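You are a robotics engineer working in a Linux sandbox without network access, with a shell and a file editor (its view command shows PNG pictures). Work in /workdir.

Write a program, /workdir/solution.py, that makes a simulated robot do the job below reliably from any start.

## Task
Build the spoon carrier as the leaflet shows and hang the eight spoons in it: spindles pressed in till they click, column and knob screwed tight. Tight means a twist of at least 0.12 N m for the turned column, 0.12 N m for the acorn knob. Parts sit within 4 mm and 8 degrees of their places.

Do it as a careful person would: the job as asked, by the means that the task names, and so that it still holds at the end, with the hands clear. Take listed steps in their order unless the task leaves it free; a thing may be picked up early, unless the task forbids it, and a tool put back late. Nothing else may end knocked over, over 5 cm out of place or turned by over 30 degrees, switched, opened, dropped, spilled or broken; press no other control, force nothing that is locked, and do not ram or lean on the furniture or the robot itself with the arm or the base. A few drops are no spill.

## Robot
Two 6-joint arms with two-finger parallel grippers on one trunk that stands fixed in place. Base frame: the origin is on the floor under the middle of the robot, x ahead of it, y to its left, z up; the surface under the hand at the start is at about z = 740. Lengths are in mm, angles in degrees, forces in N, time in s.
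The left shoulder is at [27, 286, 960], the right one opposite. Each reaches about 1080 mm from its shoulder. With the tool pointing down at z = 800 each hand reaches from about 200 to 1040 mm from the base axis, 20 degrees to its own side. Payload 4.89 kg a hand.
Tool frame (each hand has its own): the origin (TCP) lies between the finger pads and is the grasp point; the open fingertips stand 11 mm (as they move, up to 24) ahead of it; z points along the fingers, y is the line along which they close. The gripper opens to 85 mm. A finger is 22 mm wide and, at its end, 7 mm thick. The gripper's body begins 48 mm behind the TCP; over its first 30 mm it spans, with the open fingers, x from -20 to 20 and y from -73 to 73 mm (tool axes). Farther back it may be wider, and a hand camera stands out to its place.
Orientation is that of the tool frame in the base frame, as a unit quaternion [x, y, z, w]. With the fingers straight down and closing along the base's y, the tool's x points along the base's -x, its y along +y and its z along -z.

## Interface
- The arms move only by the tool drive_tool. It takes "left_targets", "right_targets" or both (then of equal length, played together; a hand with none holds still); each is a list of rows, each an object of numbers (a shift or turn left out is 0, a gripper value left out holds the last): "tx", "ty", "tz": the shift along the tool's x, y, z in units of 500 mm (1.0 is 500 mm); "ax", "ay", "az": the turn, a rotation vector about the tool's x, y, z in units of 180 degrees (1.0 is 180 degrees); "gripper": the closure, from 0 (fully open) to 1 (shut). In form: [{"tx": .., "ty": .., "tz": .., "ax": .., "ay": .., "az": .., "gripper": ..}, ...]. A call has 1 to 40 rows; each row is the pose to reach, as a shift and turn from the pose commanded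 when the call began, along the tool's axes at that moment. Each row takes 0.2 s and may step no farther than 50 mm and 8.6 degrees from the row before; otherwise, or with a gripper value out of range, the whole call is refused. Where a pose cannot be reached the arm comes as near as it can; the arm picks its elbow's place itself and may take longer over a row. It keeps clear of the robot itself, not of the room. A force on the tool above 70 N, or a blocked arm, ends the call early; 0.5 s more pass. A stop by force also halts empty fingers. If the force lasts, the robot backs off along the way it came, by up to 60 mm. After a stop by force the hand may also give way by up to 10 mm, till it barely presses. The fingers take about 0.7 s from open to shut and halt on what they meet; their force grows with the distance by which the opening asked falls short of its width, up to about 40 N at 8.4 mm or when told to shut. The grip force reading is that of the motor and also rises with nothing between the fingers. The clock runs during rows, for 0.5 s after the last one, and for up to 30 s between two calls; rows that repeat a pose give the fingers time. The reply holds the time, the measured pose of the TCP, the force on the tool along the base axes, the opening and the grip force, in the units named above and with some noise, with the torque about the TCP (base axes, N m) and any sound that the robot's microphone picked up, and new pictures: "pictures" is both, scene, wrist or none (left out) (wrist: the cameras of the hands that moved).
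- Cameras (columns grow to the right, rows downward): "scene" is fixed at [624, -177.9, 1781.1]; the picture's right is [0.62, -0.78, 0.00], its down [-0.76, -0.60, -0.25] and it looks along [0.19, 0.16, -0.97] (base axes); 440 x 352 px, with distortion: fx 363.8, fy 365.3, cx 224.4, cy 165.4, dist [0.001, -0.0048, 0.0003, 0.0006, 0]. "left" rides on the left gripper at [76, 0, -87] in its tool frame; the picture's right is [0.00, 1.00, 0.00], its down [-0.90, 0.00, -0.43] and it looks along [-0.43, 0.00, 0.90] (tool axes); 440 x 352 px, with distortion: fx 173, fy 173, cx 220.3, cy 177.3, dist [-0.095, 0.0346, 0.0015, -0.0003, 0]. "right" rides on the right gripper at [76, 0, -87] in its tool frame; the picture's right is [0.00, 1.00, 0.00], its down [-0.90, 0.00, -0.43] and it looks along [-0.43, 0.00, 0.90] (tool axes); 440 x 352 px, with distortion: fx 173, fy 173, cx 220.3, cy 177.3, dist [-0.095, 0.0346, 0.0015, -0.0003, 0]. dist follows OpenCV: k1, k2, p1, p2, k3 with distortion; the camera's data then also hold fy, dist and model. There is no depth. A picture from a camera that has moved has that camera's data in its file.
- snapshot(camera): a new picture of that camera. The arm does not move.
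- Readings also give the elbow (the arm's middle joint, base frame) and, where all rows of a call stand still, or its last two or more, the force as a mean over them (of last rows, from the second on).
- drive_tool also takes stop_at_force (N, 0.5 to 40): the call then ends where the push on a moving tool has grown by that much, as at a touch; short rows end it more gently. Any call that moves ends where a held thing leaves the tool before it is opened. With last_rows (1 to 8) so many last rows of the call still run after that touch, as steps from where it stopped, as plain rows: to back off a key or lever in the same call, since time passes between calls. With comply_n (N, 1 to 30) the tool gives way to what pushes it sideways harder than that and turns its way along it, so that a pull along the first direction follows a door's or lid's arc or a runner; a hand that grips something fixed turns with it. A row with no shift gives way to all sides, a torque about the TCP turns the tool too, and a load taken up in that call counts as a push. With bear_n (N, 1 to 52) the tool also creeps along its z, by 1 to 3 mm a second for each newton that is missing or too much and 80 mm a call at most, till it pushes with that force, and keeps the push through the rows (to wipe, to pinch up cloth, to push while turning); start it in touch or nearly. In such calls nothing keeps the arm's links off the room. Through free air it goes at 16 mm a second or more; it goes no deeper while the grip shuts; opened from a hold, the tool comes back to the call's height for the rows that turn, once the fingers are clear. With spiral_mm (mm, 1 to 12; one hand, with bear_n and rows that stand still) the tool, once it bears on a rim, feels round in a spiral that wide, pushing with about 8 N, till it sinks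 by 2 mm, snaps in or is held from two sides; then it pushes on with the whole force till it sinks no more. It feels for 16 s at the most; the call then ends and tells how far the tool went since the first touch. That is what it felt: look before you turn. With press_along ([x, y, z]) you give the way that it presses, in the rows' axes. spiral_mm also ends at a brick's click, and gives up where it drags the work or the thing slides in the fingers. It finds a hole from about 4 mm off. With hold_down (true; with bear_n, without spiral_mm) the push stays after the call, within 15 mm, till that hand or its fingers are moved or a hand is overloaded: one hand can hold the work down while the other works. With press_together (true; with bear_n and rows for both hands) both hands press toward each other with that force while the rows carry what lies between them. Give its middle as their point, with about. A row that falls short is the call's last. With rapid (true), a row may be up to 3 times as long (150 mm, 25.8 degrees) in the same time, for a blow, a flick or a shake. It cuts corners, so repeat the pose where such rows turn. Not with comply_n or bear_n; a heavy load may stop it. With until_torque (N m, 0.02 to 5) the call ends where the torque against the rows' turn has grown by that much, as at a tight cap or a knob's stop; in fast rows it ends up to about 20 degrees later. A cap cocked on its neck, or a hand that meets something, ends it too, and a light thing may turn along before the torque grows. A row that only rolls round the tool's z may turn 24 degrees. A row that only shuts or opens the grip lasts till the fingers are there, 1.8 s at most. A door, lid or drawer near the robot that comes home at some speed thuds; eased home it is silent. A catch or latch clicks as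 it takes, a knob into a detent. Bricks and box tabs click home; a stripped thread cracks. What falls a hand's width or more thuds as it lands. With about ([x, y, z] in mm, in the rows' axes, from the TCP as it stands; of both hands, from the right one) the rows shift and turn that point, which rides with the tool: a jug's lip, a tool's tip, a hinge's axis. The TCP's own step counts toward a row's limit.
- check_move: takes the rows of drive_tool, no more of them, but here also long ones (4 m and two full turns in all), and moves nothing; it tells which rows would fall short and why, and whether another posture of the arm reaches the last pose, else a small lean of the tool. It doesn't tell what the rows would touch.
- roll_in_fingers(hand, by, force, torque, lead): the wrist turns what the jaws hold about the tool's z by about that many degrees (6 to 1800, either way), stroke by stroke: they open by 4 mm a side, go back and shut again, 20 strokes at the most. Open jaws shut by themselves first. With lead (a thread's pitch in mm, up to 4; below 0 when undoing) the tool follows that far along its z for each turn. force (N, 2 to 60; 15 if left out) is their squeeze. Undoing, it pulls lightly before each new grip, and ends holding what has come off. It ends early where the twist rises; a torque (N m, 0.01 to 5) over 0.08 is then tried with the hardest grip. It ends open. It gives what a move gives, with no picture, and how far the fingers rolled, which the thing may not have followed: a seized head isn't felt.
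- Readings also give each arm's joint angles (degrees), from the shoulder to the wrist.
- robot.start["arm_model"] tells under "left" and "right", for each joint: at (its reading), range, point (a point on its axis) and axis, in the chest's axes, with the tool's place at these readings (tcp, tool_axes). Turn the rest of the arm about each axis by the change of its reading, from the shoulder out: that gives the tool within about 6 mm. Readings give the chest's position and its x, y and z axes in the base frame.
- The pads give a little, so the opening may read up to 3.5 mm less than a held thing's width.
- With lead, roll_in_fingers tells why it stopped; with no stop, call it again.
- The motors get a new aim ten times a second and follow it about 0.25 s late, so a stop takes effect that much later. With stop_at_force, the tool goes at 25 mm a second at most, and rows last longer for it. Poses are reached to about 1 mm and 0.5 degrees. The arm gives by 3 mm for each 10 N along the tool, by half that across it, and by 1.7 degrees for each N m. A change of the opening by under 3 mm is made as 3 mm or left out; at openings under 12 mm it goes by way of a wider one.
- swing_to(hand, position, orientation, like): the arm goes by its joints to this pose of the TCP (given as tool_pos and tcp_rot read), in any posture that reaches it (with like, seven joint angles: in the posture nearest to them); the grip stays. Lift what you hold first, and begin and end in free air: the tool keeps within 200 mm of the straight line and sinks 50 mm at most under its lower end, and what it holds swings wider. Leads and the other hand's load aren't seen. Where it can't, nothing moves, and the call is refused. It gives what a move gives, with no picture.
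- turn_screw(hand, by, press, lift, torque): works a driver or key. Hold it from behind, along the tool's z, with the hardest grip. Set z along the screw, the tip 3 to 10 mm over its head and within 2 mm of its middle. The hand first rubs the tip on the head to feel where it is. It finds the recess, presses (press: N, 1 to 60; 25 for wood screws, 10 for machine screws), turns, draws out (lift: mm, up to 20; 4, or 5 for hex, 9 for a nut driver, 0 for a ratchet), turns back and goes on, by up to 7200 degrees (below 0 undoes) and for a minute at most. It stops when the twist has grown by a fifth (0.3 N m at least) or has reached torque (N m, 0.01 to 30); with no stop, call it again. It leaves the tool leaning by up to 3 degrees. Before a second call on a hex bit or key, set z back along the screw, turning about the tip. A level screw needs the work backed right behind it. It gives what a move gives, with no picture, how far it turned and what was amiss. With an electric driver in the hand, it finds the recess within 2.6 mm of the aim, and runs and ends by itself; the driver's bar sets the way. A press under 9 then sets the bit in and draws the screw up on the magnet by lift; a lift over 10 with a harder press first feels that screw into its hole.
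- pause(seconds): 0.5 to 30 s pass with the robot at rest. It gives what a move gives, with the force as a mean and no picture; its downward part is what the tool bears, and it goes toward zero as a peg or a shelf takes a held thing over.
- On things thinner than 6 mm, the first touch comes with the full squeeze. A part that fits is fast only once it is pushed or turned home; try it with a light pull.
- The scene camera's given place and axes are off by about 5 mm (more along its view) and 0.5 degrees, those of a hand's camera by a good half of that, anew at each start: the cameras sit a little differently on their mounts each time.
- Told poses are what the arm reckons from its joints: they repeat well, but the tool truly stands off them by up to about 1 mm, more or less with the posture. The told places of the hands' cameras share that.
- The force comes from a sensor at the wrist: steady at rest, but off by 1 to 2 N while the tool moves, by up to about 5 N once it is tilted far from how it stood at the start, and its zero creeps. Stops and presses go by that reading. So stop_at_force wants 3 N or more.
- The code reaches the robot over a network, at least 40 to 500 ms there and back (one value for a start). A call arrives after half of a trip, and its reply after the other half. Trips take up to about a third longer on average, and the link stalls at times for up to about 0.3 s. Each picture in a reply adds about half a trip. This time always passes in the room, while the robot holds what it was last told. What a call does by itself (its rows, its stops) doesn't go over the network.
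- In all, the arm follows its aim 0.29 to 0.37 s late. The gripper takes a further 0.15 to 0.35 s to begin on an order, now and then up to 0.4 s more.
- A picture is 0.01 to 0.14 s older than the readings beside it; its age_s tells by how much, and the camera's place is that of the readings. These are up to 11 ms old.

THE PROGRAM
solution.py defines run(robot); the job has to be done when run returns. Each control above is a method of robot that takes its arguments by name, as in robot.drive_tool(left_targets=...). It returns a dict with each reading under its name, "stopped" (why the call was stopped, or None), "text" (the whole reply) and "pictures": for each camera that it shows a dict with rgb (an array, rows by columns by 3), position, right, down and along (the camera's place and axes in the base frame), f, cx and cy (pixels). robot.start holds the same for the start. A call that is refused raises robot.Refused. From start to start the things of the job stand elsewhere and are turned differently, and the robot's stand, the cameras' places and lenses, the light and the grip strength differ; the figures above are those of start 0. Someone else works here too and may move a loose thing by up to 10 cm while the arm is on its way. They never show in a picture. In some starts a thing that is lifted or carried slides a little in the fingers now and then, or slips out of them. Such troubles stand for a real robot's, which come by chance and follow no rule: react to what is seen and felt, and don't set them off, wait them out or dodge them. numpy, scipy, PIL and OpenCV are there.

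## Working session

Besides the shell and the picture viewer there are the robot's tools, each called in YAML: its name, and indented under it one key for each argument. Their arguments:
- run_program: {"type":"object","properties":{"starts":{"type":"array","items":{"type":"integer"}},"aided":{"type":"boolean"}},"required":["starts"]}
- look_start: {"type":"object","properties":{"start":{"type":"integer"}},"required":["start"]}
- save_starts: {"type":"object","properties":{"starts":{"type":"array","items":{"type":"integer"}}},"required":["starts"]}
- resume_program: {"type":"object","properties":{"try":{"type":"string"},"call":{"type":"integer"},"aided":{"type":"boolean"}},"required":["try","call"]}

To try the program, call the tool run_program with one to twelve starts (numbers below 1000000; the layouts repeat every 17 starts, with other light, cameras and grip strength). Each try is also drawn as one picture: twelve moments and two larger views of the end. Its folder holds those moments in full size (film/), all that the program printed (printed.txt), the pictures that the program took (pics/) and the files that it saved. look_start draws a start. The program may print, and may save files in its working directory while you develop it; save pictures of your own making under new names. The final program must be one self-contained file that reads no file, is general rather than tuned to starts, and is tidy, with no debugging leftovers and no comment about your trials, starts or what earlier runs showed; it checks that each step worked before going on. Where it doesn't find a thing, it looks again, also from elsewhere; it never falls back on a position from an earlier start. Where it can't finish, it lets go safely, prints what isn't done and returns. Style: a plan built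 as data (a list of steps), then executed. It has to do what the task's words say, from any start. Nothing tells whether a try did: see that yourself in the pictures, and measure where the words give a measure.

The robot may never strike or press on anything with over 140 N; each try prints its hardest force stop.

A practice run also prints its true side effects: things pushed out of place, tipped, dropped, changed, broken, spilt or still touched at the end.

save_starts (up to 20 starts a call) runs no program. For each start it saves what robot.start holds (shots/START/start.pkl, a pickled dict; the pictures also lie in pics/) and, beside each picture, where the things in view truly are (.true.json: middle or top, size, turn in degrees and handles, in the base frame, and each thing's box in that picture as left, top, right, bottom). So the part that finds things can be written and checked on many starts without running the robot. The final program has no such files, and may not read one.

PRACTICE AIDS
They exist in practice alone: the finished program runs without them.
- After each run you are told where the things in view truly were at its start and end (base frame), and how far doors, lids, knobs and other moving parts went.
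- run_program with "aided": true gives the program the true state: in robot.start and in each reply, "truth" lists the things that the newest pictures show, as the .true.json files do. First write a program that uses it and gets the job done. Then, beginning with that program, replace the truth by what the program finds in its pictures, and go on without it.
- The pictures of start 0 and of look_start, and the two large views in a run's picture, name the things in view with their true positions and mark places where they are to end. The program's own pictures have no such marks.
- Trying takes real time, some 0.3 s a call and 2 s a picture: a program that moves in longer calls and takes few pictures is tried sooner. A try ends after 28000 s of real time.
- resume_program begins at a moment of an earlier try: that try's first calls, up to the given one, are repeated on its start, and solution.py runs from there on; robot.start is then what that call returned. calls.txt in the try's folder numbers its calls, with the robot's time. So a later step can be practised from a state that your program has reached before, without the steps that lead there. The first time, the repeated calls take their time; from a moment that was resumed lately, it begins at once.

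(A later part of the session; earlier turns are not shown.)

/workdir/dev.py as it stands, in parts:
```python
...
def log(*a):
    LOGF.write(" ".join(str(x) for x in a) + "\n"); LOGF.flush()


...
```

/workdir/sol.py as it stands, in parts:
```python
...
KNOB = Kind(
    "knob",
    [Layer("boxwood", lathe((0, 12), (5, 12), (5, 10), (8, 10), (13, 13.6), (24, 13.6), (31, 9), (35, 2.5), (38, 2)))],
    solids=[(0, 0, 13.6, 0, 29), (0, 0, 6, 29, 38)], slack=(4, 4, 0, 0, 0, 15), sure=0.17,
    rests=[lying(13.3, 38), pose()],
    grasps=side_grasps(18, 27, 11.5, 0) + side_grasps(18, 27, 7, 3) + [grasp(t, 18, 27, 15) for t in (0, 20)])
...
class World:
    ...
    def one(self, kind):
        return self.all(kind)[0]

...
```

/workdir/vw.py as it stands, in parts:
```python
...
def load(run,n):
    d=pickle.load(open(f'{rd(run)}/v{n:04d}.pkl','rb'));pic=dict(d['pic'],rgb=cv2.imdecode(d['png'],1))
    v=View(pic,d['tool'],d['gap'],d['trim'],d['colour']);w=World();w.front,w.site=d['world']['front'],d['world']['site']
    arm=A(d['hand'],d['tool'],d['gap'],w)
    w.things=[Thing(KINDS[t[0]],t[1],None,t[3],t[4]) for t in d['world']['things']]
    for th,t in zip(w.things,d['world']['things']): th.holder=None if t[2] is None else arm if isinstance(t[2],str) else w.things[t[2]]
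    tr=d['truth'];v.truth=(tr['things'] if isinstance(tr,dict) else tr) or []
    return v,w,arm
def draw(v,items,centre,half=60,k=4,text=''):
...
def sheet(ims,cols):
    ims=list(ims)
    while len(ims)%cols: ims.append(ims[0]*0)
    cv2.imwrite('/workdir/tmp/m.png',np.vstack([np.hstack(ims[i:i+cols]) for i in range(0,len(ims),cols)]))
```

```bash
cd /workdir/runs; head -5 027_start53/calls.txt | cut -c1-300; ls 027_start53 | grep -v pkl; for d in 027_start*; do echo == $d; grep -A2 "spiral_mm" $d/log.txt | grep -v "^--" | sed -e "s/{'bear_n.*]}//" -e "s/STOP/\n      STOP/" | cut -c1-260 | head -12; done | head -120
```

```text
1 2.6 s drive_tool
2 4.9 s drive_tool
3 5.3 s snapshot
4 9.6 s drive_tool
5 10.1 s snapshot
calls.txt
film
film.png
log.txt
pics
printed.txt
solution.py
== 027_start51
  82 186s l drive 2  [676.7  -3.9 972.2] lean59 F [-2.8 -0.8  8.4] Tz0.25 gap 7.2
     TEXT ['the left tool went since the first touch=[0.9, 0.1, -0.7]']
  83 187s l drive 2  [676.8  -3.8 972.2] lean59 F [-2.3 -0.9  4.6] Tz0.21 gap 7.2
  90 212s l drive 2  [676.7  -4.4 971.5] lean59 F [-3.  -1.5  8.3] Tz0.29 gap 7.2
     TEXT ['the left tool went since the first touch=[0.3, 0.5, -0.6]']
  91 213s l drive 2  [677.7  -4.8 971.7] lean58 F [-2.  -1.8  3.7] Tz0.28 gap 7.2
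  102 246s l drive 2  [678.4  -5.  971.1] lean59 F [-1.5 -1.3  7.6] Tz0.30 gap 7.2
     TEXT ['the left tool went since the first touch=[-0.4, -0.9, -0.7]']
  103 248s l drive 2  [678.5  -5.  971.1] lean59 F [-1.7 -1.1  4.2] Tz0.25 gap 7.2
  109 272s l drive 2  [678.8  -2.8 970.4] lean59 F [-2.6 -0.9  7.4] Tz0.27 gap 7.2
     TEXT ['the left tool went since the first touch=[1.0, -0.1, -0.7]']
  110 274s l drive 2  [678.8  -2.6 970.4] lean59 F [-1.8 -1.4  3.7] Tz0.26 gap 7.2
== 027_start52
  435 1089s r drive 2  [676.1 -26.2 976.2] lean68 F [-4.4 -0.8  9.8] Tz0.19 gap 26.5
     TEXT ['the right tool went since the first touch=[-2.5, -2.2, -2.8]']
  436 1090s r drive 2  [676.8 -26.6 976.2] lean68 F [-3.8 -0.8  5.6] Tz0.16 gap 26.5
  443 1116s r drive 2  [676.2 -22.2 976.2] lean68 F [-5.8 -4.6  9.9] Tz-0.12 gap 26.5
     TEXT ['the right tool went since the first touch=[-2.6, 1.7, -0.7]']
  444 1118s r drive 2  [676.4 -21.9 976.4] lean68 F [-5.7 -4.1  7.6] Tz-0.07 gap 26.5
  455 1154s r drive 2  [675.7 -27.2 975. ] lean68 F [-4.4  1.3  8.5] Tz0.14 gap 25.9
     TEXT ['the right tool went since the first touch=[-4.8, -2.9, -1.9]']
  456 1156s r drive 2  [676.2 -27.9 974.9] lean68 F [-4.4  1.4  6.3] Tz0.07 gap 25.9
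  462 1178s r drive 2  [680.4 -22.1 970.8] lean71 F [-1.8 -1.   3.2] Tz0.14 gap 25.9 
      STOP stopped in row 2 (right hand): it sank and bears again, or is held from two sides; the commanded pose is now the measured one
     TEXT ['the right tool went since the first touch=[0.4, 0.4, -5.3]']
== 027_start53
  190 571s l drive 2  [703.4  66.8 917.9] lean0 F [-0.4  0.6  8.1] Tz-0.01 gap 12.5
     TEXT ['the left tool went since the first touch=[-3.0, 1.4, -2.8]']
  191 572s l drive 2  [703.2  66.8 917.9] lean0 F [0.3 0.1 6.5] Tz-0.01 gap 12.5
  228 657s l drive 2  [674.7  62.1 918.7] lean0 F [ 0.4 -0.4  1.6] Tz0.02 gap 12.2 
      STOP stopped in row 2 (left hand): it sank and bears again, or is held from two sides; the commanded pose is now the measured one HEARD snap
     TEXT ['the left tool went since the first touch=[0.7, 0.5, -2.0]']
  229 658s l drive 2  [674.7  62.2 919.2] lean0 F [ 0.6 -1.4 -1.9] Tz0.01 gap 12.2
== 027_start54
  97 200s l drive 2  [676.6  -9.5 822.8] lean59 F [ 1.8 -0.6  0.4] Tz-0.10 gap 26.0 
      STOP stopped in row 2 (left hand): it sank and bears again, or is held from two sides; the commanded pose is now the measured one
     TEXT ['the left tool went since the first touch=[-1.4, 1.4, -11.4]']
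  98 202s l drive 2  [676.7  -9.5 822.8] lean59 F [ 1.4 -0.3 -3.3] Tz-0.14 gap 26.0
  208 528s l drive 2  [674.1 -55.8 919.3] lean1 F [1.  0.9 0.6] Tz0.03 gap 12.0 
      STOP stopped in row 2 (left hand): it sank and bears again, or is held from two sides; the commanded pose is now the measured one HEARD snap
     TEXT ['the left tool went since the first touch=[0.3, 0.5, -1.1]']
  209 529s l drive 2  [674.1 -55.7 919.7] lean0 F [ 0.7  0.8 -2.1] Tz0.04 gap 12.0
== 027_start56
== 027_start57
== 027_start59
  122 247s l drive 2  [714.2  76.7 825.2] lean69 F [-0.8 -0.3  0. ] Tz0.08 gap 26.0 
      STOP stopped in row 2 (left hand): it sank and bears again, or is held from two sides; the commanded pose is now the measured one
     TEXT ['the left tool went since the first touch=[2.1, -1.1, -9.1]']
  123 248s l drive 2  [714.3  76.9 826.8] lean68 F [-1.1  0.2 -1. ] Tz0.10 gap 26.0
  130 273s l drive 2  [706.4  73.3 822.2] lean69 F [-9.4  6.7 10.7] Tz-0.27 gap 23.9
     TEXT ['the left tool went since the first touch=[-6.0, -3.9, -3.6]']
  131 274s l drive 2  [707.1  72.8 822.2] lean69 F [-6.1  5.7  4.1] Tz-0.20 gap 23.9
  238 580s l drive 2  [675.7  14.4 918.6] lean0 F [ 0.8 -0.4  1.5] Tz0.00 gap 12.0 
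      STOP stopped in row 2 (left hand): it sank and bears again, or is held from two sides; the commanded pose is now the measured one HEARD snap
     TEXT ['the left tool went since the first touch=[-1.3, 0.4, -1.9]']
  239 581s l drive 2  [675.7  14.5 919. ] lean1 F [ 0.1  0.  -1. ] Tz0.02 gap 12.0
== 027_start60
  388 1474s l drive 2  [653.  100.5 918.1] lean20 F [2.1 0.7 0.7] Tz-0.07 gap 12.2 
      STOP stopped in row 2 (left hand): it sank and bears again, or is held from two sides; the commanded pose is now the measured one HEARD snap
     TEXT ['the left tool went since the first touch=[-1.4, -3.4, -8.5]']
  389 1475s l drive 2  [652.9 100.5 918.4] lean20 F [ 2.   0.8 -2. ] Tz-0.08 gap 12.2
== 027_start61
  96 208s l drive 2  [684.5  17.  824.2] lean59 F [2.  0.1 1. ] Tz0.00 gap 26.7 
      STOP stopped in row 2 (left hand): it sank and bears again, or is held from two sides; the commanded pose is now the measured one
     TEXT ['the left tool went since the first touch=[-1.7, 2.1, -11.1]']
  97 209s l drive 2  [684.5  17.  824.3] lean58 F [ 1.1 -0.2 -3. ] Tz-0.02 gap 26.7
== 027_start64
  78 169s l drive 2  [679.4  62.9 822.4] lean59 F [ 2.6 -1.1  1.8] Tz0.04 gap 25.8 
      STOP stopped in row 2 (left hand): it sank and bears again, or is held from two sides; the commanded pose is now the measured one
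     TEXT ['the left tool went since the first touch=[-0.2, 0.3, -9.0]']
  79 170s l drive 2  [679.7  62.7 824. ] lean59 F [ 1.9 -1.1  0.9] Tz0.02 gap 25.8
  191 530s l drive 2  [684.   19.7 917.9] lean1 F [-3.  -5.9  7.6] Tz0.01 gap 11.9
     TEXT ['the left tool went since the first touch=[1.6, 3.6, -2.2]']
  192 532s l drive 2  [684.2  19.8 918.2] lean1 F [-1.6 -6.1  6.2] Tz0.01 gap 11.9
  211 585s l drive 2  [703.7  98.2 918.8] lean0 F [-3.  0.  8.] Tz-0.01 gap 11.9
     TEXT ['the left tool went since the first touch=[0.3, 1.0, -2.4]']
  212 586s l drive 2  [704.1  97.6 918.9] lean0 F [-2.   0.5  6. ] Tz-0.01 gap 11.9
  249 659s l drive 2  [674.1  94.1 919. ] lean0 F [ 0.5 -0.6  1.7] Tz0.01 gap 11.9 
      STOP stopped in row 2 (left hand): it sank and bears again, or is held from two sides; the commanded pose is now the measured one HEARD snap
== 027_start66
  62 148s r drive 2  [703.7 -26.9 890.9] lean59 F [-5.7 -1.5  5. ] Tz0.28 gap 13.6
     TEXT ['the right tool went since the first touch=[0.3, -0.5, -0.1]']
  63 150s r drive 2  [704.  -26.9 891. ] lean58 F [-2.4 -1.8  0.2] Tz0.26 gap 13.6
  181 513s l drive 2  [679.9 -57.4 918.1] lean0 F [-1.6 -2.3  7.2] Tz-0.01 gap 12.0
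     TEXT ['the left tool went since the first touch=[0.4, 0.1, -2.9]']
  182 514s l drive 2  [679.9 -57.2 918.2] lean0 F [-0.9 -2.6  6.3] Tz-0.01 gap 12.0
  237 631s l drive 2  [676.4  18.8 919.3] lean0 F [-2.   0.7  8.8] Tz-0.01 gap 12.0
     TEXT ['the left tool went since the first touch=[1.6, 1.2, -2.6]']
  238 632s l drive 2  [676.4  18.8 919.5] lean0 F [-0.7 -0.7  4.5] Tz-0.01 gap 12.0
== 027_start67
```

```bash
cd /workdir/runs; for d in 027_start56 027_start57 027_start67; do echo == $d; awk '/^STEP 2 /,/^STEP 3 /' $d/log.txt | grep -A100 "LOWER left" | grep -v "look\|TEXT" | sed -e "s/'lead': 1.25, 'torque': 0.13, 'force': 25//" -e "s/np.float64//g" -e "s/; the commanded.*//" | cut -c1-210 | head -34; done
```

```text
== 027_start56
LOWER left -1.8
  79 166s l drive 1  [703.3  28.4 890.2] lean58 F [-1.3 -0.5 -0.6] Tz0.11 gap 30.3
  80 168s l drive 4  [728.5  56.1 914.1] lean58 F [-1.6 -0.9 -1.2] Tz0.08 gap 30.3
  81 173s l drive 21  [693.2  17.4 974.8] lean0 F [0.3 0.  0.3] Tz0.01 gap 34.5
CONFIRM foot [0.27] moved [-0.5 -0.2  0. ] 0.0deg err [-1.   0.5  0. ] tilt 0/0
  83 174s l drive 2  [691.7  17.6 969.3] lean0 F [0.5 0.1 0.1] Tz0.01 gap 34.5
  84 178s l drive 11 {'stop_at_force': 7} [692.4  17.9 929.8] lean0 F [ 0.4 -0.4  0.3] Tz0.01 gap 34.5
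  85 179s l drive 1  [692.2  17.6 929.7] lean0 F [ 0.  -1.2  0.6] Tz0.02 gap 14.1
  86 232s l roll_  {'by': (720.0), } [692.9  17.  927.5] lean1 F [ 0.5 -0.2 -0.3] Tz0.01 gap 21.6 rolled 720.0
  87 292s l roll_  {'by': (720.0), } [693.3  17.9 923.8] lean1 F [-0.1 -0.4  0.4] Tz0.01 gap 21.6 STOP the twist at the wrist rose to the torque asked for rolled 691.0
  88 293s l drive 1  [693.3  18.  923.8] lean1 F [ 0.2 -0.3  0.2] Tz0.01 gap 13.5
  89 300s l drive 21 {'until_torque': 0.22} [693.5  17.9 923.6] lean1 F [ 0.9 -1.4  4.9] Tz0.18 gap 14.1
TWIST False
  90 312s l roll_  {'by': (180.0), } [693.7  17.6 923.6] lean1 F [ 0.3 -0.6 -0.1] Tz0.00 gap 21.6 STOP the twist at the wrist rose to the torque asked for rolled 1.0
  91 313s l drive 1  [693.7  17.7 923.7] lean1 F [ 0.6 -0.4  0.3] Tz-0.01 gap 14.1
  92 319s l drive 21 {'until_torque': 0.22} [694.   17.  923.2] lean1 F [-0.6  0.1  5.6] Tz0.09 gap 14.1
TWIST False
  93 332s l roll_  {'by': (180.0), } [693.7  16.8 923.2] lean1 F [ 1.1 -0.7  0.2] Tz0.00 gap 21.6 STOP the twist at the wrist rose to the torque asked for rolled 9.0
  94 333s l drive 1  [693.7  16.8 923.2] lean1 F [ 0.7 -0.6  0. ] Tz-0.05 gap 13.5
  95 339s l drive 21 {'until_torque': 0.22} [693.6  16.4 923.2] lean1 F [-0.1  0.   5.6] Tz0.15 gap 14.1
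TWIST False
  96 351s l roll_  {'by': (180.0), } [693.4  16.4 923.2] lean1 F [ 0.7 -0.3  0. ] Tz0.01 gap 21.6 STOP the twist at the wrist rose to the torque asked for rolled 1.0
  97 352s l drive 1  [693.4  16.4 923.2] lean1 F [ 0.6 -0.5 -0.2] Tz0.01 gap 14.1
  98 358s l drive 21 {'until_torque': 0.22} [693.3  15.9 922.9] lean1 F [-0.5  0.1  6.1] Tz0.06 gap 13.5
TWIST False
  99 370s l roll_  {'by': (180.0), } [693.   15.6 922.8] lean1 F [ 0.8 -0.4 -0.2] Tz-0.01 gap 21.6 STOP the twist at the wrist rose to the torque asked for rolled 1.0
  100 372s l drive 1  [693.   15.6 922.8] lean0 F [ 0.5 -0.4  0. ] Tz-0.04 gap 13.5
  101 378s l drive 21 {'until_torque': 0.22} [692.6  15.5 922.4] lean0 F [-0.8  0.   5.7] Tz0.14 gap 14.1
TWIST False
  102 401s l roll_  {'by': (180.0), } [694.6  17.9 921.7] lean1 F [ 0.5 -0.7 -0.4] Tz0.02 gap 21.6 STOP the twist at the wrist rose to the torque asked for rolled 61.0
  103 402s l drive 1  [694.6  17.9 921.7] lean1 F [ 0.8 -0.5 -0.6] Tz0.02 gap 13.5
  104 408s l drive 21 {'until_torque': 0.22} [695.   17.5 921.4] lean1 F [-0.2 -0.1  5.4] Tz0.11 gap 14.1
TWIST False
  105 410s l drive 1  [694.9  17.5 921.4] lean1 F [ 1.1 -0.6 -0.2] Tz0.01 gap 33.6
== 027_start57
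LOWER left -0.3
  151 268s r drive 1  [ 685.  -175.2  768.6] lean19 F [0.8 0.2 0.6] Tz-0.01 gap 43.2
  152 269s r drive 4  [ 671.  -175.1  811.1] lean19 F [-0.2  0.1  0.4] Tz-0.02 gap 43.2
  153 272s r drive 6  [745.9 -17.3 858.1] lean3 F [0.6 0.1 0.1] Tz0.01 gap 85.2
  155 274s r drive 6  [757.  -60.4 840.8] lean31 F [ 0.5  0.2 -0.2] Tz0.05 gap 85.2
  search foot [694.  -16.3 766. ] 0.53
FIND foot 0.53 moved [-0.6  0.8  0. ] 0.2deg err [-2.   1.7  0. ] tilt 0/0
  157 276s r drive 5  [ 805.8 -185.4  855.9] lean11 F [0.1 0.4 0.6] Tz0.01 gap 85.2
  159 278s r drive 6  [ 746.6 -175.8  874.6] lean21 F [0.7 1.  0.3] Tz-0.06 gap 85.2
  search column [ 744.1 -172.8  754.8] 0.43
FIND column 0.43 moved [-0.4  2.4 -0.7] 0.8deg err [-0.9  1.2 -0.2] tilt 90/90
PICK column right grasp 2 [ 744.1 -172.8  754.8] -> [694.  -16.3 781. ] foot
  161 284s r drive 9  [ 722.3 -172.6  806.8] lean32 F [ 1.6 -0.3 -1. ] Tz0.00 gap 42.8
CONFIRM column [0.44] moved [-1.   0.2  0. ] 0.3deg err [-1.8  1.5 -0.2] tilt 90/90
  163 285s r drive 2  [ 717.6 -172.3  801.3] lean32 F [ 1.7 -0.2 -0.6] Tz0.01 gap 42.8
  164 288s r drive 11 {'stop_at_force': 7} [ 697.6 -171.9  768.9] lean32 F [ 0.9 -0.3 -0.8] Tz0.02 gap 42.8
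  165 290s r drive 1  [ 697.7 -172.1  768. ] lean32 F [ 0.5  0.1 -1. ] Tz0.05 gap 26.0
  166 292s r drive 4  [ 697.7 -172.   808.4] lean32 F [ 1.5 -0.5 -1.4] Tz-0.03 gap 26.0
GAUGE column [0.41, 0.4] moved [0. 0. 0.] 0.0deg err [-1.9  0.8  0.1] tilt 90/90
  168 296s r drive 16  [680.7 -19.3 853.4] lean58 F [-0.3  1.6  1.5] Tz-0.25 gap 26.0
GAUGE column [0.55, 0.58] moved [0. 0. 0.] 0.0deg err [-1.6  0.2 -1.1] tilt 0/0
  170 298s r drive 2  [682.4 -19.8 854.5] lean58 F [0.5 1.3 0.8] Tz-0.18 gap 26.0
  171 299s r drive 2  [680.8 -19.5 841.7] lean58 F [0.4 1.9 2.1] Tz-0.24 gap 26.0
  172 302s r drive 14 {'stop_at_force': 4} [681.4 -20.3 822.9] lean58 F [0.4 1.8 2. ] Tz-0.21 gap 26.0 STOP stopped in row 14 (right hand): the force on the tool changed by as much as was asked
LOWER left -1.1
  173 303s r drive 1  [681.3 -20.3 822.8] lean58 F [0.2 1.3 1.7] Tz-0.18 gap 43.6
  174 305s r drive 4  [644.3 -29.9 846.6] lean58 F [0.9 2.3 1. ] Tz-0.28 gap 43.6
  175 309s r drive 18  [694.3 -17.1 974.9] lean0 F [-0.8  0.9 -0.1] Tz0.02 gap 33.5
CONFIRM foot [0.31] moved [-0.5  0.4  0. ] 0.0deg err [-1.5  1.1  0. ] tilt 0/0
  177 311s r drive 2  [694.  -15.7 968.9] lean0 F [0.  0.5 0.9] Tz0.02 gap 33.5
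  178 314s r drive 11 {'stop_at_force': 7} [693.1 -15.8 930.2] lean0 F [0.6 0.7 0.6] Tz0.02 gap 33.5
  179 315s r drive 1  [693.2 -16.3 930.2] lean0 F [ 1.1 -1.8  0.6] Tz0.01 gap 13.6
  180 368s r roll_  {'by': (720.0), } [695.4 -16.6 926.6] lean1 F [ 0.1  0.4 -0.3] Tz0.00 gap 21.2 rolled 720.0
  181 428s r roll_  {'by': (720.0), } [695.3 -16.6 924.2] lean1 F [ 0.4 -0.1  0.7] Tz0.00 gap 21.2 STOP the twist at the wrist rose to the torque asked for rolled 681.0
== 027_start67
LOWER left 0.5
  61 127s l drive 1  [702.7  -5.6 892.5] lean58 F [1.2 0.4 0.8] Tz-0.10 gap 30.5
  62 129s l drive 4  [728.8  21.2 916.2] lean58 F [ 0.9 -0.5 -0.5] Tz-0.16 gap 30.5
  63 134s l drive 20  [691.9 -16.3 975.3] lean0 F [0.  0.2 0.5] Tz0.01 gap 34.3
CONFIRM foot [0.32] moved [-0.4  0.6  0. ] 0.0deg err [-0.7  0.2  0. ] tilt 0/0
  65 135s l drive 2  [691.7 -16.2 968.5] lean0 F [-0.1  0.3  0.7] Tz0.01 gap 34.3
  66 138s l drive 11 {'stop_at_force': 7} [691.4 -15.4 930.5] lean0 F [-0.4 -0.3  0.6] Tz0.01 gap 34.3
  67 140s l drive 1  [691.3 -15.7 930.6] lean0 F [-1.1 -1.2  0.6] Tz-0.01 gap 13.7
  68 193s l roll_  {'by': (720.0), } [692.1 -16.8 928.3] lean1 F [-1.2  0.3  0.1] Tz-0.01 gap 21.1 rolled 720.0
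  69 254s l roll_  {'by': (720.0), } [692.1 -16.4 925.5] lean1 F [-0.4  0.4  0.7] Tz0.01 gap 21.1 STOP the twist at the wrist rose to the torque asked for rolled 691.0
  70 255s l drive 1  [692.1 -16.4 925.5] lean1 F [-0.3  0.2  0.4] Tz-0.04 gap 13.7
  71 261s l drive 21 {'until_torque': 0.22} [692.5 -16.5 925.1] lean1 F [-2.   0.6  6.4] Tz0.12 gap 13.9
TWIST False
  72 275s l roll_  {'by': (180.0), } [692.1 -16.7 924.9] lean1 F [-1.2  0.1  0.7] Tz0.00 gap 21.6 STOP the twist at the wrist rose to the torque asked for rolled 20.0
  73 276s l drive 1  [692.1 -16.7 924.9] lean1 F [-1.2 -0.2  0.5] Tz-0.03 gap 13.7
  74 282s l drive 21 {'until_torque': 0.22} [692.3 -17.2 924.5] lean0 F [-1.9  0.5  6.4] Tz0.12 gap 13.9
TWIST False
  75 295s l roll_  {'by': (180.0), } [692.  -17.1 924.4] lean0 F [-0.9  0.1  0.9] Tz0.01 gap 21.1 STOP the twist at the wrist rose to the torque asked for rolled 18.0
  76 297s l drive 1  [692.  -17.1 924.5] lean0 F [-1.   0.2  0.7] Tz0.02 gap 13.7
  77 302s l drive 21 {'until_torque': 0.22} [692.  -17.4 924. ] lean0 F [-1.9  0.4  6.4] Tz0.11 gap 13.9
TWIST False
  78 315s l roll_  {'by': (180.0), } [691.7 -17.1 923.9] lean0 F [-0.2 -0.1  0.6] Tz0.02 gap 21.1 STOP the twist at the wrist rose to the torque asked for rolled 8.0
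  79 316s l drive 1  [691.7 -17.1 923.9] lean0 F [-0.4 -0.2  0.6] Tz-0.02 gap 13.7
  80 322s l drive 21 {'until_torque': 0.22} [691.5 -16.8 923.4] lean0 F [-2.2  0.7  5.8] Tz0.10 gap 13.9
TWIST False
  81 335s l roll_  {'by': (180.0), } [691.4 -16.6 923.4] lean0 F [-0.6 -0.3  0.2] Tz0.02 gap 21.1 STOP the twist at the wrist rose to the torque asked for rolled 16.0
  82 337s l drive 1  [691.4 -16.6 923.4] lean0 F [-0.8 -0.2  0. ] Tz-0.03 gap 13.7
  83 343s l drive 21 {'until_torque': 0.22} [691.6 -16.6 922.9] lean0 F [-1.9  1.   6. ] Tz0.13 gap 13.9
TWIST False
  84 365s l roll_  {'by': (180.0), } [691.9 -16.6 922.8] lean0 F [-0.4 -0.2  0.2] Tz0.02 gap 21.1 STOP the twist at the wrist rose to the torque asked for rolled 16.0
  85 366s l drive 1  [691.9 -16.6 922.8] lean0 F [-0.3  0.2  0.2] Tz-0.03 gap 13.7
  86 372s l drive 21 {'until_torque': 0.22} [692.  -16.8 922.5] lean0 F [ 0.5 -0.6  5.4] Tz0.12 gap 13.9
TWIST False
  87 374s l drive 1  [692.  -16.8 922.5] lean0 F [-0.6  0.6 -0.2] Tz-0.01 gap 34.3
```

```bash
cd /workdir/runs; f() { grep -v "look" | sed -e "s/'lead': 1.25, 'torque': 0.13, 'force': 25//" -e "s/np.float64//g" -e "s/; the commanded.*//" -e "s/, 'press_along.*]}/}/" -e "s/stopped in row//" -e "s/the force on the tool changed by as much as was asked/force/" -e "s/< _run_code <module> run//"| cut -c1-170; }; awk '/^STEP 2 /,/^STEP 3 /' 027_start51/log.txt | grep -v "^  [0-9]* .* drive [0-9]*  " | f | head -70
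```

```text
STEP 2 screw the column tight onto the foot call 57 cpu 13
  search foot [693.5 -14.2 766. ] 0.49
FIND foot 0.49 moved [1.6 1.3 0. ] 0.2deg err [0.5 0.8 0. ] tilt 0/0
  search column [986.3 207.  756.4] 0.41
FIND column 0.41 moved [-0.5 -0.4  0.7] 2.2deg err [-0.7 -0.   1.4] tilt 91/90
PICK column left grasp 88 [986.3 207.  756.4] -> [693.5 -14.2 781. ] foot
CONFIRM column [0.39] moved [2.4 0.7 0. ] 0.5deg err [1.7 0.7 1.4] tilt 91/90
  72 153s l drive 11 {'stop_at_force': 7} [940.2 127.2 771. ] lean44 F [-2.   0.5  1.3] Tz-0.10 gap 22.1
GAUGE column [0.49, 0.49] moved [0. 0. 0.] 0.0deg err [0.7 1.  1.4] tilt 92/90
GAUGE column [0.34, 0.36] moved [0. 0. 0.] 0.0deg err [-0.9  1.1 -0.3] tilt 0/2
  81 169s l drive 14 {'stop_at_force': 4} [676.2  -4.1 972.8] lean58 F [-1.8 -2.   1.3] Tz0.33 gap 7.2 STOP  8 (left hand): force
  82 186s l drive 2 {'bear_n': 8, 'spiral_mm': 4} [676.7  -3.9 972.2] lean59 F [-2.8 -0.8  8.4] Tz0.25 gap 7.2
     TEXT ['the left tool went since the first touch=[0.9, 0.1, -0.7]']
LOWER left 9.7
GAUGE column [0.38, 0.39] moved [0. 0. 0.] 0.0deg err [-0.7  1.3 -1.2] tilt 0/1
  89 195s l drive 14 {'stop_at_force': 4} [676.9  -5.1 972.1] lean59 F [-1.5 -1.6  1. ] Tz0.25 gap 7.2 STOP  9 (left hand): force
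  90 212s l drive 2 {'bear_n': 8, 'spiral_mm': 4} [676.7  -4.4 971.5] lean59 F [-3.  -1.5  8.3] Tz0.29 gap 7.2
     TEXT ['the left tool went since the first touch=[0.3, 0.5, -0.6]']
LOWER left 9.1
  search foot [693.9 -14.1 766. ] 0.32
FIND foot 0.32 moved [0.4 0.1 0. ] 0.0deg err [0.9 0.9 0. ] tilt 0/0
GAUGE column [0.36, 0.36] moved [0. 0. 0.] 0.0deg err [-1.8  1.3 -1.7] tilt 0/2
  101 229s l drive 14 {'stop_at_force': 4} [678.6  -4.  971.7] lean58 F [-2.  -1.   0.5] Tz0.23 gap 7.2 STOP  9 (left hand): force
  102 246s l drive 2 {'bear_n': 8, 'spiral_mm': 4} [678.4  -5.  971.1] lean59 F [-1.5 -1.3  7.6] Tz0.30 gap 7.2
     TEXT ['the left tool went since the first touch=[-0.4, -0.9, -0.7]']
LOWER left 8.6
  108 255s l drive 14 {'stop_at_force': 4} [677.5  -2.7 971. ] lean59 F [-1.6 -1.5  0.3] Tz0.27 gap 7.2 STOP  10 (left hand): force
  109 272s l drive 2 {'bear_n': 8, 'spiral_mm': 4} [678.8  -2.8 970.4] lean59 F [-2.6 -0.9  7.4] Tz0.27 gap 7.2
     TEXT ['the left tool went since the first touch=[1.0, -0.1, -0.7]']
LOWER left 7.9
  115 282s l drive 14 {'stop_at_force': 4} [675.8  -4.2 960. ] lean58 F [-1.4 -3.   0.5] Tz0.18 gap 7.2 STOP  14 (left hand): force
LOWER left -2.7
CONFIRM foot [0.3] moved [-0.7 -0.5  0. ] 0.0deg err [0.2 0.4 0. ] tilt 0/0
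  121 293s l drive 11 {'stop_at_force': 7} [693.5 -14.8 929.9] lean0 F [ 0.2 -0.2  0.6] Tz0.00 gap 34.1
  123 346s l roll_  {'by': (720.0), } [693.  -15.2 927.2] lean1 F [0.4 0.3 0.3] Tz-0.01 gap 21.1 rolled 720.0
  124 405s l roll_  {'by': (720.0), } [693.5 -15.7 925.3] lean1 F [ 0.6 -0.1  0.7] Tz0.00 gap 21.1 STOP the twist at the wrist rose to the torque asked for rolled 691.0
  126 411s l drive 21 {'until_torque': 0.22} [693.5 -15.8 925.1] lean1 F [0.1 0.5 1.5] Tz0.05 gap 13.7 STOP  12 (left hand): the torque grew by the amount asked
TWIST True
STEP 3 slide the slotted wheel onto the column call 128 cpu 19
```

```bash
cd /workdir/runs; f() { grep -v "look" | sed -e "s/'lead': 1.25, 'torque': 0.13, 'force': 25//" -e "s/np.float64//g" -e "s/; the commanded.*//" -e "s/, 'press_along.*]}/}/" -e "s/stopped in row//" -e "s/the force on the tool changed by as much as was asked/force/" -e "s/< _run_code <module> run//"| cut -c1-170; }; awk '/^STEP 12 /,/^STEP 14 /' 027_start52/log.txt | grep -v "^  [0-9]* .* drive [0-9]*  " | f | head -75
```

```text
STEP 12 set the small wheel onto the spindles call 362 cpu 29
  search slotted wheel [703.4 -18.  865.5] 0.72
FIND slotted wheel 0.72 moved [0.3 0.9 0. ] 1.5deg err [ 0.4 -1.   0.5] tilt 0/0 dyaw 0.0
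  search small wheel [695.6 228.2 751. ] 0.96
FIND small wheel 0.96 moved [0.1 0.6 0. ] 0.1deg err [1.6 0.2 0. ] tilt 0/0 dyaw -0.3
PICK small wheel left grasp 0 [695.6 228.2 751. ] -> [703.4 -18.  915.5] slotted wheel
CONFIRM small wheel [0.99] moved [-1.4  0.2  0. ] 0.5deg err [0.1 0.4 0. ] tilt 0/0 dyaw 0.2
  374 952s l drive 11 {'stop_at_force': 7} [694.2 228.  776.2] lean0 F [-0.3 -1.3 -0.2] Tz0.01 gap 46.4
GAUGE small wheel [0.93, 0.93] moved [0. 0. 0.] 0.0deg err [-0.2 -0.7  0.2] tilt 0/0 dyaw 0.2
GAUGE small wheel [0.88, 0.88] moved [0. 0. 0.] 0.0deg err [-0.6 -0.5  0.2] tilt 0/0 dyaw 0.1
  382 967s l drive 21 {'stop_at_force': 4} [703.9 -17.9 972.8] lean0 F [ 0.4 -0.8 -1. ] Tz0.00 gap 30.1 STOP  14 (left hand): force
LOWER left 21.2
GAUGE small wheel [0.86, 0.86] moved [0. 0. 0.] 0.0deg err [-0.7  0.2  0.5] tilt 0/3 dyaw 0.7
  388 977s l drive 21 {'stop_at_force': 4} [703.7 -17.6 971.6] lean0 F [-0.2 -0.9 -0.8] Tz-0.02 gap 30.1 STOP  14 (left hand): force
LOWER left 20.0
GAUGE small wheel [0.86, 0.87] moved [0. 0. 0.] 0.0deg err [-0.1 -0.9  0.3] tilt 0/4 dyaw 0.2
  394 986s l drive 21 {'stop_at_force': 4} [705.7 -17.7 987.1] lean0 F [ 0.3 -1.  -0.4] Tz-0.02 gap 30.1 STOP  9 (left hand): force
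LOWER left 35.5
  399 995s l drive 21 {'stop_at_force': 4} [703.8 -16.5 972.8] lean0 F [-1.  -1.7 -0.4] Tz-0.01 gap 30.1 STOP  14 (left hand): force
LOWER left 21.2
  404 1005s l drive 21 {'stop_at_force': 4} [702.5 -17.2 972.4] lean0 F [ 0.9 -1.9 -0.4] Tz-0.01 gap 30.1 STOP  14 (left hand): force
LOWER left 20.8
  409 1016s l drive 21 {'stop_at_force': 4} [702.  -17.7 952.7] lean1 F [ 0.3 -0.7  0.9] Tz0.02 gap 30.1 STOP  21 (left hand): force
LOWER left 1.1
STEP 13 screw the knob tight call 411 cpu 30
  search slotted wheel [701.1 -17.4 865.5] 0.44
FIND slotted wheel 0.44 moved [-2.3  0.6  0. ] 0.4deg err [-0.9 -0.4  0.5] tilt 0/0 dyaw -0.4
  search knob [ 976.3 -138.8  753.3] 0.35
FIND knob 0.35 moved [-1.3 -4.5  0. ] 10.3deg err [ 0.3 -1.8  0.3] tilt 90/90
PICK knob right grasp 3 [ 976.3 -138.8  753.3] -> [701.1 -17.4 947. ] foot
CONFIRM knob [0.28] moved [-2.5  1.5  0. ] 0.9deg err [-2.2 -0.2  0.3] tilt 90/90
  425 1054s r drive 11 {'stop_at_force': 7} [ 970.8 -135.3  768. ] lean18 F [-1.1  0.4  0.5] Tz0.02 gap 42.8
GAUGE knob [0.44, 0.45] moved [0. 0. 0.] 0.0deg err [-1.9  1.  -0.3] tilt 90/90
GAUGE knob [0.23, 0.38] moved [7.9 3.  1.7] 4.6deg err [8.1 3.7 3.6] tilt 4/1
  434 1071s r drive 12 {'stop_at_force': 4} [679.1 -23.8 979.9] lean67 F [-1.6 -0.7  1.2] Tz0.01 gap 26.5 STOP  7 (right hand): force
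  435 1089s r drive 2 {'bear_n': 8, 'spiral_mm': 4} [676.1 -26.2 976.2] lean68 F [-4.4 -0.8  9.8] Tz0.19 gap 26.5
     TEXT ['the right tool went since the first touch=[-2.5, -2.2, -2.8]']
LOWER left 6.8
GAUGE knob [0.63, 0.63] moved [0. 0. 0.] 0.0deg err [9.3 3.4 2.2] tilt 0/12
  442 1099s r drive 12 {'stop_at_force': 4} [678.7 -23.8 977.1] lean67 F [-1.8 -0.6  3.9] Tz0.01 gap 26.5 STOP  8 (right hand): force
  443 1116s r drive 2 {'bear_n': 8, 'spiral_mm': 4} [676.2 -22.2 976.2] lean68 F [-5.8 -4.6  9.9] Tz-0.12 gap 26.5
     TEXT ['the right tool went since the first touch=[-2.6, 1.7, -0.7]']
LOWER left 7.0
  search slotted wheel [701.1 -17.  865.5] 0.47
FIND slotted wheel 0.47 moved [0.  0.4 0. ] 0.1deg err [-0.9  0.   0.5] tilt 0/0 dyaw -0.3
GAUGE knob [0.65, 0.67] moved [0. 0. 0.] 0.0deg err [10.2  3.2  2.3] tilt 0/14
  454 1137s r drive 12 {'stop_at_force': 4} [680.6 -24.5 976.9] lean67 F [-1.6 -0.3  3.4] Tz0.00 gap 26.5 STOP  9 (right hand): force
  455 1154s r drive 2 {'bear_n': 8, 'spiral_mm': 4} [675.7 -27.2 975. ] lean68 F [-4.4  1.3  8.5] Tz0.14 gap 25.9
     TEXT ['the right tool went since the first touch=[-4.8, -2.9, -1.9]']
LOWER left 5.5
  461 1164s r drive 12 {'stop_at_force': 4} [680.1 -22.1 976. ] lean68 F [-2.1 -1.1  2.1] Tz0.05 gap 25.9 STOP  9 (right hand): force
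  462 1178s r drive 2 {'bear_n': 8, 'spiral_mm': 4} [680.4 -22.1 970.8] lean71 F [-1.8 -1.   3.2] Tz0.14 gap 25.9 STOP  2 (right hand): it sank and bears again, or is hel
     TEXT ['the right tool went since the first touch=[0.4, 0.4, -5.3]']
LOWER left 3.4
  468 1188s r drive 12 {'stop_at_force': 4} [678.1 -21.6 974.2] lean67 F [-1.9 -0.6  1.9] Tz-0.04 gap 25.9 STOP  10 (right hand): force
  469 1206s r drive 2 {'bear_n': 8, 'spiral_mm': 4} [677.1 -22.4 971.5] lean69 F [3.1 0.1 8.7] Tz0.08 gap 25.9
     TEXT ['the right tool went since the first touch=[-0.9, -0.6, -2.4]']
LOWER left 2.5
CONFIRM slotted wheel [0.46] moved [-0.7 -0.4  0. ] 0.2deg err [-1.5  0.7  0.5] tilt 0/0 dyaw -0.1
  476 1221s r drive 11 {'stop_at_force': 7} [700.8 -17.2 980.2] lean0 F [-0.6 -1.2  0.9] Tz0.00 gap 41.9
TROUBLE the fingers didn't close properly on the knob < _run_module_as_main _run_code <module> run attempt screw_on close_on
  search slotted wheel [700.3 -18.  865.5] 0.42
FIND slotted wheel 0.42 moved [-0.1 -0.6  0. ] 0.8deg err [-1.7  0.   0.5] tilt 0/0 dyaw -0.9
CONFIRM slotted wheel [0.44] moved [0.1 0.6 0. ] 0.4deg err [-1.6  0.6  0.5] tilt 0/0 dyaw -0.5
  487 1240s r drive 11 {'stop_at_force': 7} [700.6 -17.8 979.3] lean0 F [-0.4 -0.4  0.4] Tz0.00 gap 42.8
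TROUBLE the fingers didn't close properly on the knob < _run_module_as_main _run_code <module> run attempt screw_on close_on
  search slotted wheel [700.2 -18.  865.5] 0.44
FIND slotted wheel 0.44 moved [-0.2 -0.6  0. ] 0.3deg err [-1.8 -0.   0.5] tilt 0/0 dyaw -0.2
CONFIRM slotted wheel [0.47] moved [0.3 0.3 0. ] 0.1deg err [-1.5  0.3  0.5] tilt 0/0 dyaw -0.3
  498 1260s r drive 11 {'stop_at_force': 7} [700.3 -17.2 980.4] lean1 F [-0.7 -0.8 -0.1] Tz0.00 gap 43.6
TROUBLE the fingers didn't close properly on the knob < _run_module_as_main _run_code <module> run attempt screw_on close_on
  search slotted wheel [700.1 -17.7 865.5] 0.42
FIND slotted wheel 0.42 moved [-0.4  0.   0. ] 0.4deg err [-1.9  0.3  0.5] tilt 0/0 dyaw 0.1
CONFIRM slotted wheel [0.36] moved [ 1.  -0.2  0. ] 0.8deg err [-0.9  0.   0.5] tilt 0/0 dyaw -0.6
  509 1280s r drive 11 {'stop_at_force': 7} [701.1 -18.2 980.1] lean0 F [-0.8 -0.3  1.1] Tz0.00 gap 42.8
```

```bash
cd /workdir/runs; cat > /workdir/lg.sh <<'EOF'
# usage: sh lg.sh RUN FROMSTEP TOSTEP [all]
d=$(ls -d /workdir/runs/*$1 | tail -1)
awk "/^STEP $2 /,/^STEP $3 /" $d/log.txt | if [ -z "$4" ]; then grep -v "^  [0-9]* .* drive [0-9]*  \|'stop_at_force': 7.*gap [0-9.]*$\|^  search"; else cat; fi | grep -v " look$" | sed -e "s/'lead': 1.25, //" -e "s/np.float64//g" -e "s/; the commanded.*one//" -e "s/; the commanded.*//" -e "s/, 'press_along.*]}/}/" -e "s/stopped in row//" -e "s/the force on the tool changed by as much as was asked/force/" -e "s/<.* attempt/</" -e "s/moved \[0. 0. 0.\] 0.0deg//" -e "s/'stop_at_force': /sf/" -e "s/the .* tool went since the first touch//" -e "s/([a-z]* hand)//" -e "s/  */ /g" | cut -c1-190
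EOF
sh /workdir/lg.sh 027_start61 3 4 | head -60
```

```text
STEP 3 slide the slotted wheel onto the column call 111 cpu 29
FIND foot 0.28 moved [-1. 1.3 0. ] 0.0deg err [ 1.6 -0.8 0. ] tilt 0/0
FIND slotted wheel 0.87 moved [-0.3 0.7 0. ] 0.3deg err [ 0.8 -0.9 0. ] tilt 0/0 dyaw 0.7
PICK slotted wheel left grasp 0 [706.8 316.1 751. ] -> [697.6 9.2 854.5] foot
CONFIRM slotted wheel [0.85] moved [-0.2 0.9 0. ] 0.0deg err [0.6 0. 0. ] tilt 0/0 dyaw 0.6
GAUGE slotted wheel [0.97, 0.98] err [0.9 0.3 0.8] tilt 0/0 dyaw 0.5
GAUGE slotted wheel [0.92, 0.93] err [1. 0.5 7.2] tilt 0/0 dyaw 0.0
 131 388s l drive 21 {sf4} [697.9 4.9 959.1] lean33 F [-3.7 2.1 -1.8] Tz-0.20 gap 28.7 STOP 18 : force
LOWER left 66.4
GAUGE slotted wheel [0.96, 0.98] err [0.8 0.7 7. ] tilt 0/1 dyaw 0.6
 137 398s l drive 21 {sf4} [697.7 3.9 960.5] lean33 F [-2.7 2. -2.8] Tz-0.20 gap 28.7 STOP 17 : force
LOWER left 67.8
GAUGE slotted wheel [0.9, 0.92] err [0.9 0.7 7. ] tilt 0/2 dyaw 0.6
 143 408s l drive 21 {sf4} [699.3 4.2 960.9] lean33 F [-4.2 2.8 -1.7] Tz-0.18 gap 28.7 STOP 17 : force
LOWER left 68.2
 148 418s l drive 21 {sf4} [698.5 6.1 961.1] lean33 F [-2.9 1.4 -2.2] Tz-0.18 gap 28.7 STOP 17 : force
LOWER left 68.4
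 153 428s l drive 21 {sf4} [696.9 5.2 932.9] lean33 F [-2.4 1.7 -2.4] Tz-0.19 gap 28.7
 154 431s l drive 15 {sf4} [696.6 5.1 899.3] lean33 F [-2.5 1.9 -0.7] Tz-0.20 gap 28.7 STOP 11 : force
LOWER left 6.6
 159 442s l drive 21 {sf4} [696.1 4.6 959.7] lean33 F [-1.1 1.8 -1.5] Tz-0.21 gap 28.7 STOP 18 : force
LOWER left 67.0
 164 452s l drive 21 {sf4} [697.4 3.2 959.4] lean33 F [-2.4 2.2 -2.8] Tz-0.19 gap 28.7 STOP 17 : force
LOWER left 66.7
 169 461s l drive 21 {sf4} [698.3 2.7 959.2] lean33 F [-4.5 3.2 -2.2] Tz-0.17 gap 28.7 STOP 17 : force
LOWER left 66.5
 174 470s l drive 21 {sf4} [700.7 4.5 980.7] lean33 F [-3.1 1.9 -1.8] Tz-0.16 gap 28.7 STOP 12 : force
LOWER left 88.0
 179 478s l drive 21 {sf4} [699.3 7.1 982.9] lean33 F [-2.6 2.2 -2.4] Tz-0.19 gap 28.7 STOP 12 : force
LOWER left 90.2
 184 487s l drive 21 {sf4} [697.7 6.6 981. ] lean33 F [-2.3 1.9 -2.5] Tz-0.18 gap 28.7 STOP 13 : force
LOWER left 88.3
 189 497s l drive 21 {sf4} [696.2 4.8 933.8] lean33 F [ 0.6 2.4 -0.5] Tz-0.16 gap 28.7
 190 500s l drive 15 {sf4} [695. 5.1 901.4] lean32 F [ 0.7 1.6 -3.5] Tz-0.20 gap 28.7 STOP 10 : force
LOWER left 8.6
 195 510s l drive 21 {sf4} [695.8 3.1 980.5] lean33 F [-1.6 2.3 -1.7] Tz-0.20 gap 28.7 STOP 13 : force
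LOWER left 87.8
 200 518s l drive 21 {sf4} [696.3 1.7 979.4] lean34 F [-1.9 3. -2.5] Tz-0.18 gap 28.7 STOP 13 : force
LOWER left 86.7
 205 526s l drive 21 {sf4} [699. 1.2 986.1] lean33 F [-2.6 2.3 -0.8] Tz-0.18 gap 28.7 STOP 10 : force
LOWER left 93.4
 210 533s l drive 21 {sf4} [700.7 2. 995.7] lean33 F [-2.4 2. -2. ] Tz-0.18 gap 28.7 STOP 6 : force
LOWER left 103.0
TROUBLE the slotted wheel didn't go into its place < mount carry place
GAUGE slotted wheel [0.94, 0.97] err [1.5 0.1 6.6] tilt 0/7 dyaw -0.2
 216 545s l drive 12 {sf4} [750.2 275.4 784.2] lean33 F [0. 2. 0.1] Tz0.20 gap 28.7 STOP 9 : force
LOWER left 6.0
GAUGE slotted wheel [0.96, 0.98] err [0.5 0.4 6.1] tilt 0/1 dyaw 0.1
 222 553s l drive 12 {sf4} [750.8 274.3 784.3] lean33 F [-0.5 1.8 -0.6] Tz0.14 gap 28.7 STOP 9 : force
LOWER left 6.1
GAUGE slotted wheel [0.95, 0.96] err [0.2 0.3 6.3] tilt 0/0 dyaw 0.1
 228 561s l drive 12 {sf4} [752.6 275.2 784.5] lean33 F [-0.6 2. -0.3] Tz0.18 gap 28.7 STOP 9 : force
LOWER left 6.3
 233 569s l drive 12 {sf4} [751. 276.4 784.4] lean33 F [-0.2 1.9 -0.2] Tz0.12 gap 28.7 STOP 8 : force
LOWER left 6.2
 238 577s l drive 12 {sf4} [749.9 277.4 784.4] lean33 F [-0.9 2.1 -0.3] Tz0.19 gap 28.7 STOP 8 : force
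LOWER left 6.2
 243 585s l drive 12 {sf4} [749.1 274.1 784.4] lean33 F [-0.6 2.1 -0.4] Tz0.17 gap 28.7 STOP 9 : force
LOWER left 6.2
 248 593s l drive 12 {sf4} [750. 273.5 784.3] lean33 F [-0.2 1.7 -0.2] Tz0.16 gap 28.7 STOP 8 : force
```

```bash
cd /workdir/runs; grep -h "TROUBLE" 027_start*/log.txt | sed -e "s/<.* attempt/</" | sort | uniq -c | sort -rn; for s in 59 66; do grep -n -B6 -A3 "slipped" 027_start$s/log.txt | cut -c1-220; done
```

```text
     76 TROUBLE the left arm didn't arrive: None < press_in_spindle line arrive
     22 TROUBLE the column didn't get tight < screw_on
      6 TROUBLE the spindle didn't click < press_in_spindle
      6 TROUBLE the fingers didn't close properly on the knob < screw_on close_on
      5 TROUBLE the spindle wasn't found < recover find
      5 TROUBLE the slotted wheel didn't go into its place < recover place
      2 TROUBLE the slotted wheel didn't go into its place < mount carry place
      1 TROUBLE the spindle slipped out of the fingers < mount carry place travel arrive drive call
      1 TROUBLE the right arm didn't arrive: None < set_foot carry pick2 pick line arrive
      1 TROUBLE the column slipped out of the fingers < carry pick2 pick line arrive drive call
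      1 TROUBLE the column isn't where it was < screw_on mount carry pick2 pick confirm
125-  88 look
126-CONFIRM column [0.41] moved [0.3 0.1 0. ] 0.2deg err [ 0.4 -0.1  2. ] tilt 89/90
127-  89 176s l drive 2  [1006.4  278.1  810.7] lean23 F [0.5 1.2 0.6] Tz-0.08 gap 40.3
128-  90 179s l drive 11 {'stop_at_force': 7} [1019.5  285.3  774.7] lean23 F [0.8 1.2 1.2] Tz-0.07 gap 40.3
129-  91 181s l drive 1  [1019.6  285.3  774.8] lean23 F [1.  1.2 1.2] Tz-0.06 gap 26.8
130-  92 182s l drive 4  [1020.   285.2  814.8] lean23 F [1.1 1.2 0.5] Tz-0.06 gap 0.0 STOP stopped in row 4 (left hand): the held thing left the tool; the commanded pose is now the measured one
131:TROUBLE the column slipped out of the fingers < carry pick2 pick line arrive drive call
132-  93 184s l drive 6  [968.6 248.8 856.1] lean11 F [0.7 1.  0.8] Tz-0.04 gap 84.8
133-  94 look
134-  95 186s l drive 5  [976.7 298.8 865. ] lean24 F [ 0.4 -0.3  0.5] Tz-0.03 gap 84.8
346-CONFIRM spindle block [0.37] moved [0. 0. 0.] 0.0deg kid err [1.8 1.6 0.5] tilt 0/0
347-  248 647s l drive 2  [834.4 325.6 847.5] lean20 F [ 0.  -0.8  0.7] Tz0.06 gap 22.8
348-  249 650s l drive 11 {'stop_at_force': 7} [848.  325.3 810.9] lean20 F [ 0.5 -0.7  0.6] Tz0.07 gap 22.8
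349-  250 652s l drive 1  [848.  325.3 811. ] lean20 F [ 0.3 -1.   0.5] Tz0.08 gap 12.0
350-  251 654s l drive 7  [847.5 325.  885.5] lean20 F [ 0.6 -0.9 -0.7] Tz0.05 gap 12.0
351-  252 656s l drive 21  [819.9 277.9 940.1] lean15 F [ 0.9 -0.8  0. ] Tz0.00 gap 0.0 STOP stopped in row 4 (left hand): the held thing left the tool; the commanded pose is now the measured one
352:TROUBLE the spindle slipped out of the fingers < mount carry place travel arrive drive call
353-  253 658s l drive 6  [886.9 301.9 824.5] lean3 F [-0.6 -1.1  0.5] Tz-0.03 gap 84.8
354-  254 look
355-  255 660s l drive 9  [876.9 303.1 829.8] lean24 F [-0.9 -2.2  0.7] Tz-0.10 gap 84.8
```

```bash
cd /workdir; grep -n " look$" runs/027_start52/log.txt | awk '{print $2}' | tr '\n' ' ' | tail -c 200; cat > v1.py <<'EOF'
from vw import *
ims=[]
for n in map(int,sys.argv[2:]):
    v,w,arm=load(sys.argv[1],n)
    p=arm.held or w.one(KNOB)
    ims.append(draw(v,[(p.kind.layers,p.pose)] if 0 else [],p.middle,half=75,k=3,text=n))
sheet(ims,3)
EOF
python v1.py 027_start52 419 423 428 431 439 451
```

```text
237 244 256 262 274 280 292 298 310 316 328 334 346 352 364 366 368 370 372 377 379 385 391 414 416 418 420 423 428 431 439 447 449 451 474 481 483 485 492 494 496 503 505 507 514 516 518 525 527 529 Traceback (most recent call last):
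  File "/workdir/v1.py", line 4, in <module>
    v,w,arm=load(sys.argv[1],n)
            ~~~~^^^^^^^^^^^^^^^
  File "/workdir/vw.py", line 13, in load
    d=pickle.load(open(f'{rd(run)}/v{n:04d}.pkl','rb'));pic=dict(d['pic'],rgb=cv2.imdecode(d['png'],1))
                  ~~~~^^^^^^^^^^^^^^^^^^^^^^^^^^^^^^^^
FileNotFoundError: [Errno 2] No such file or directory: '/workdir/runs/027_start52/v0419.pkl'
```

```bash
cd /workdir; python v1.py 027_start52 420 423 428 431 439 451
```

```text
(no output)
```

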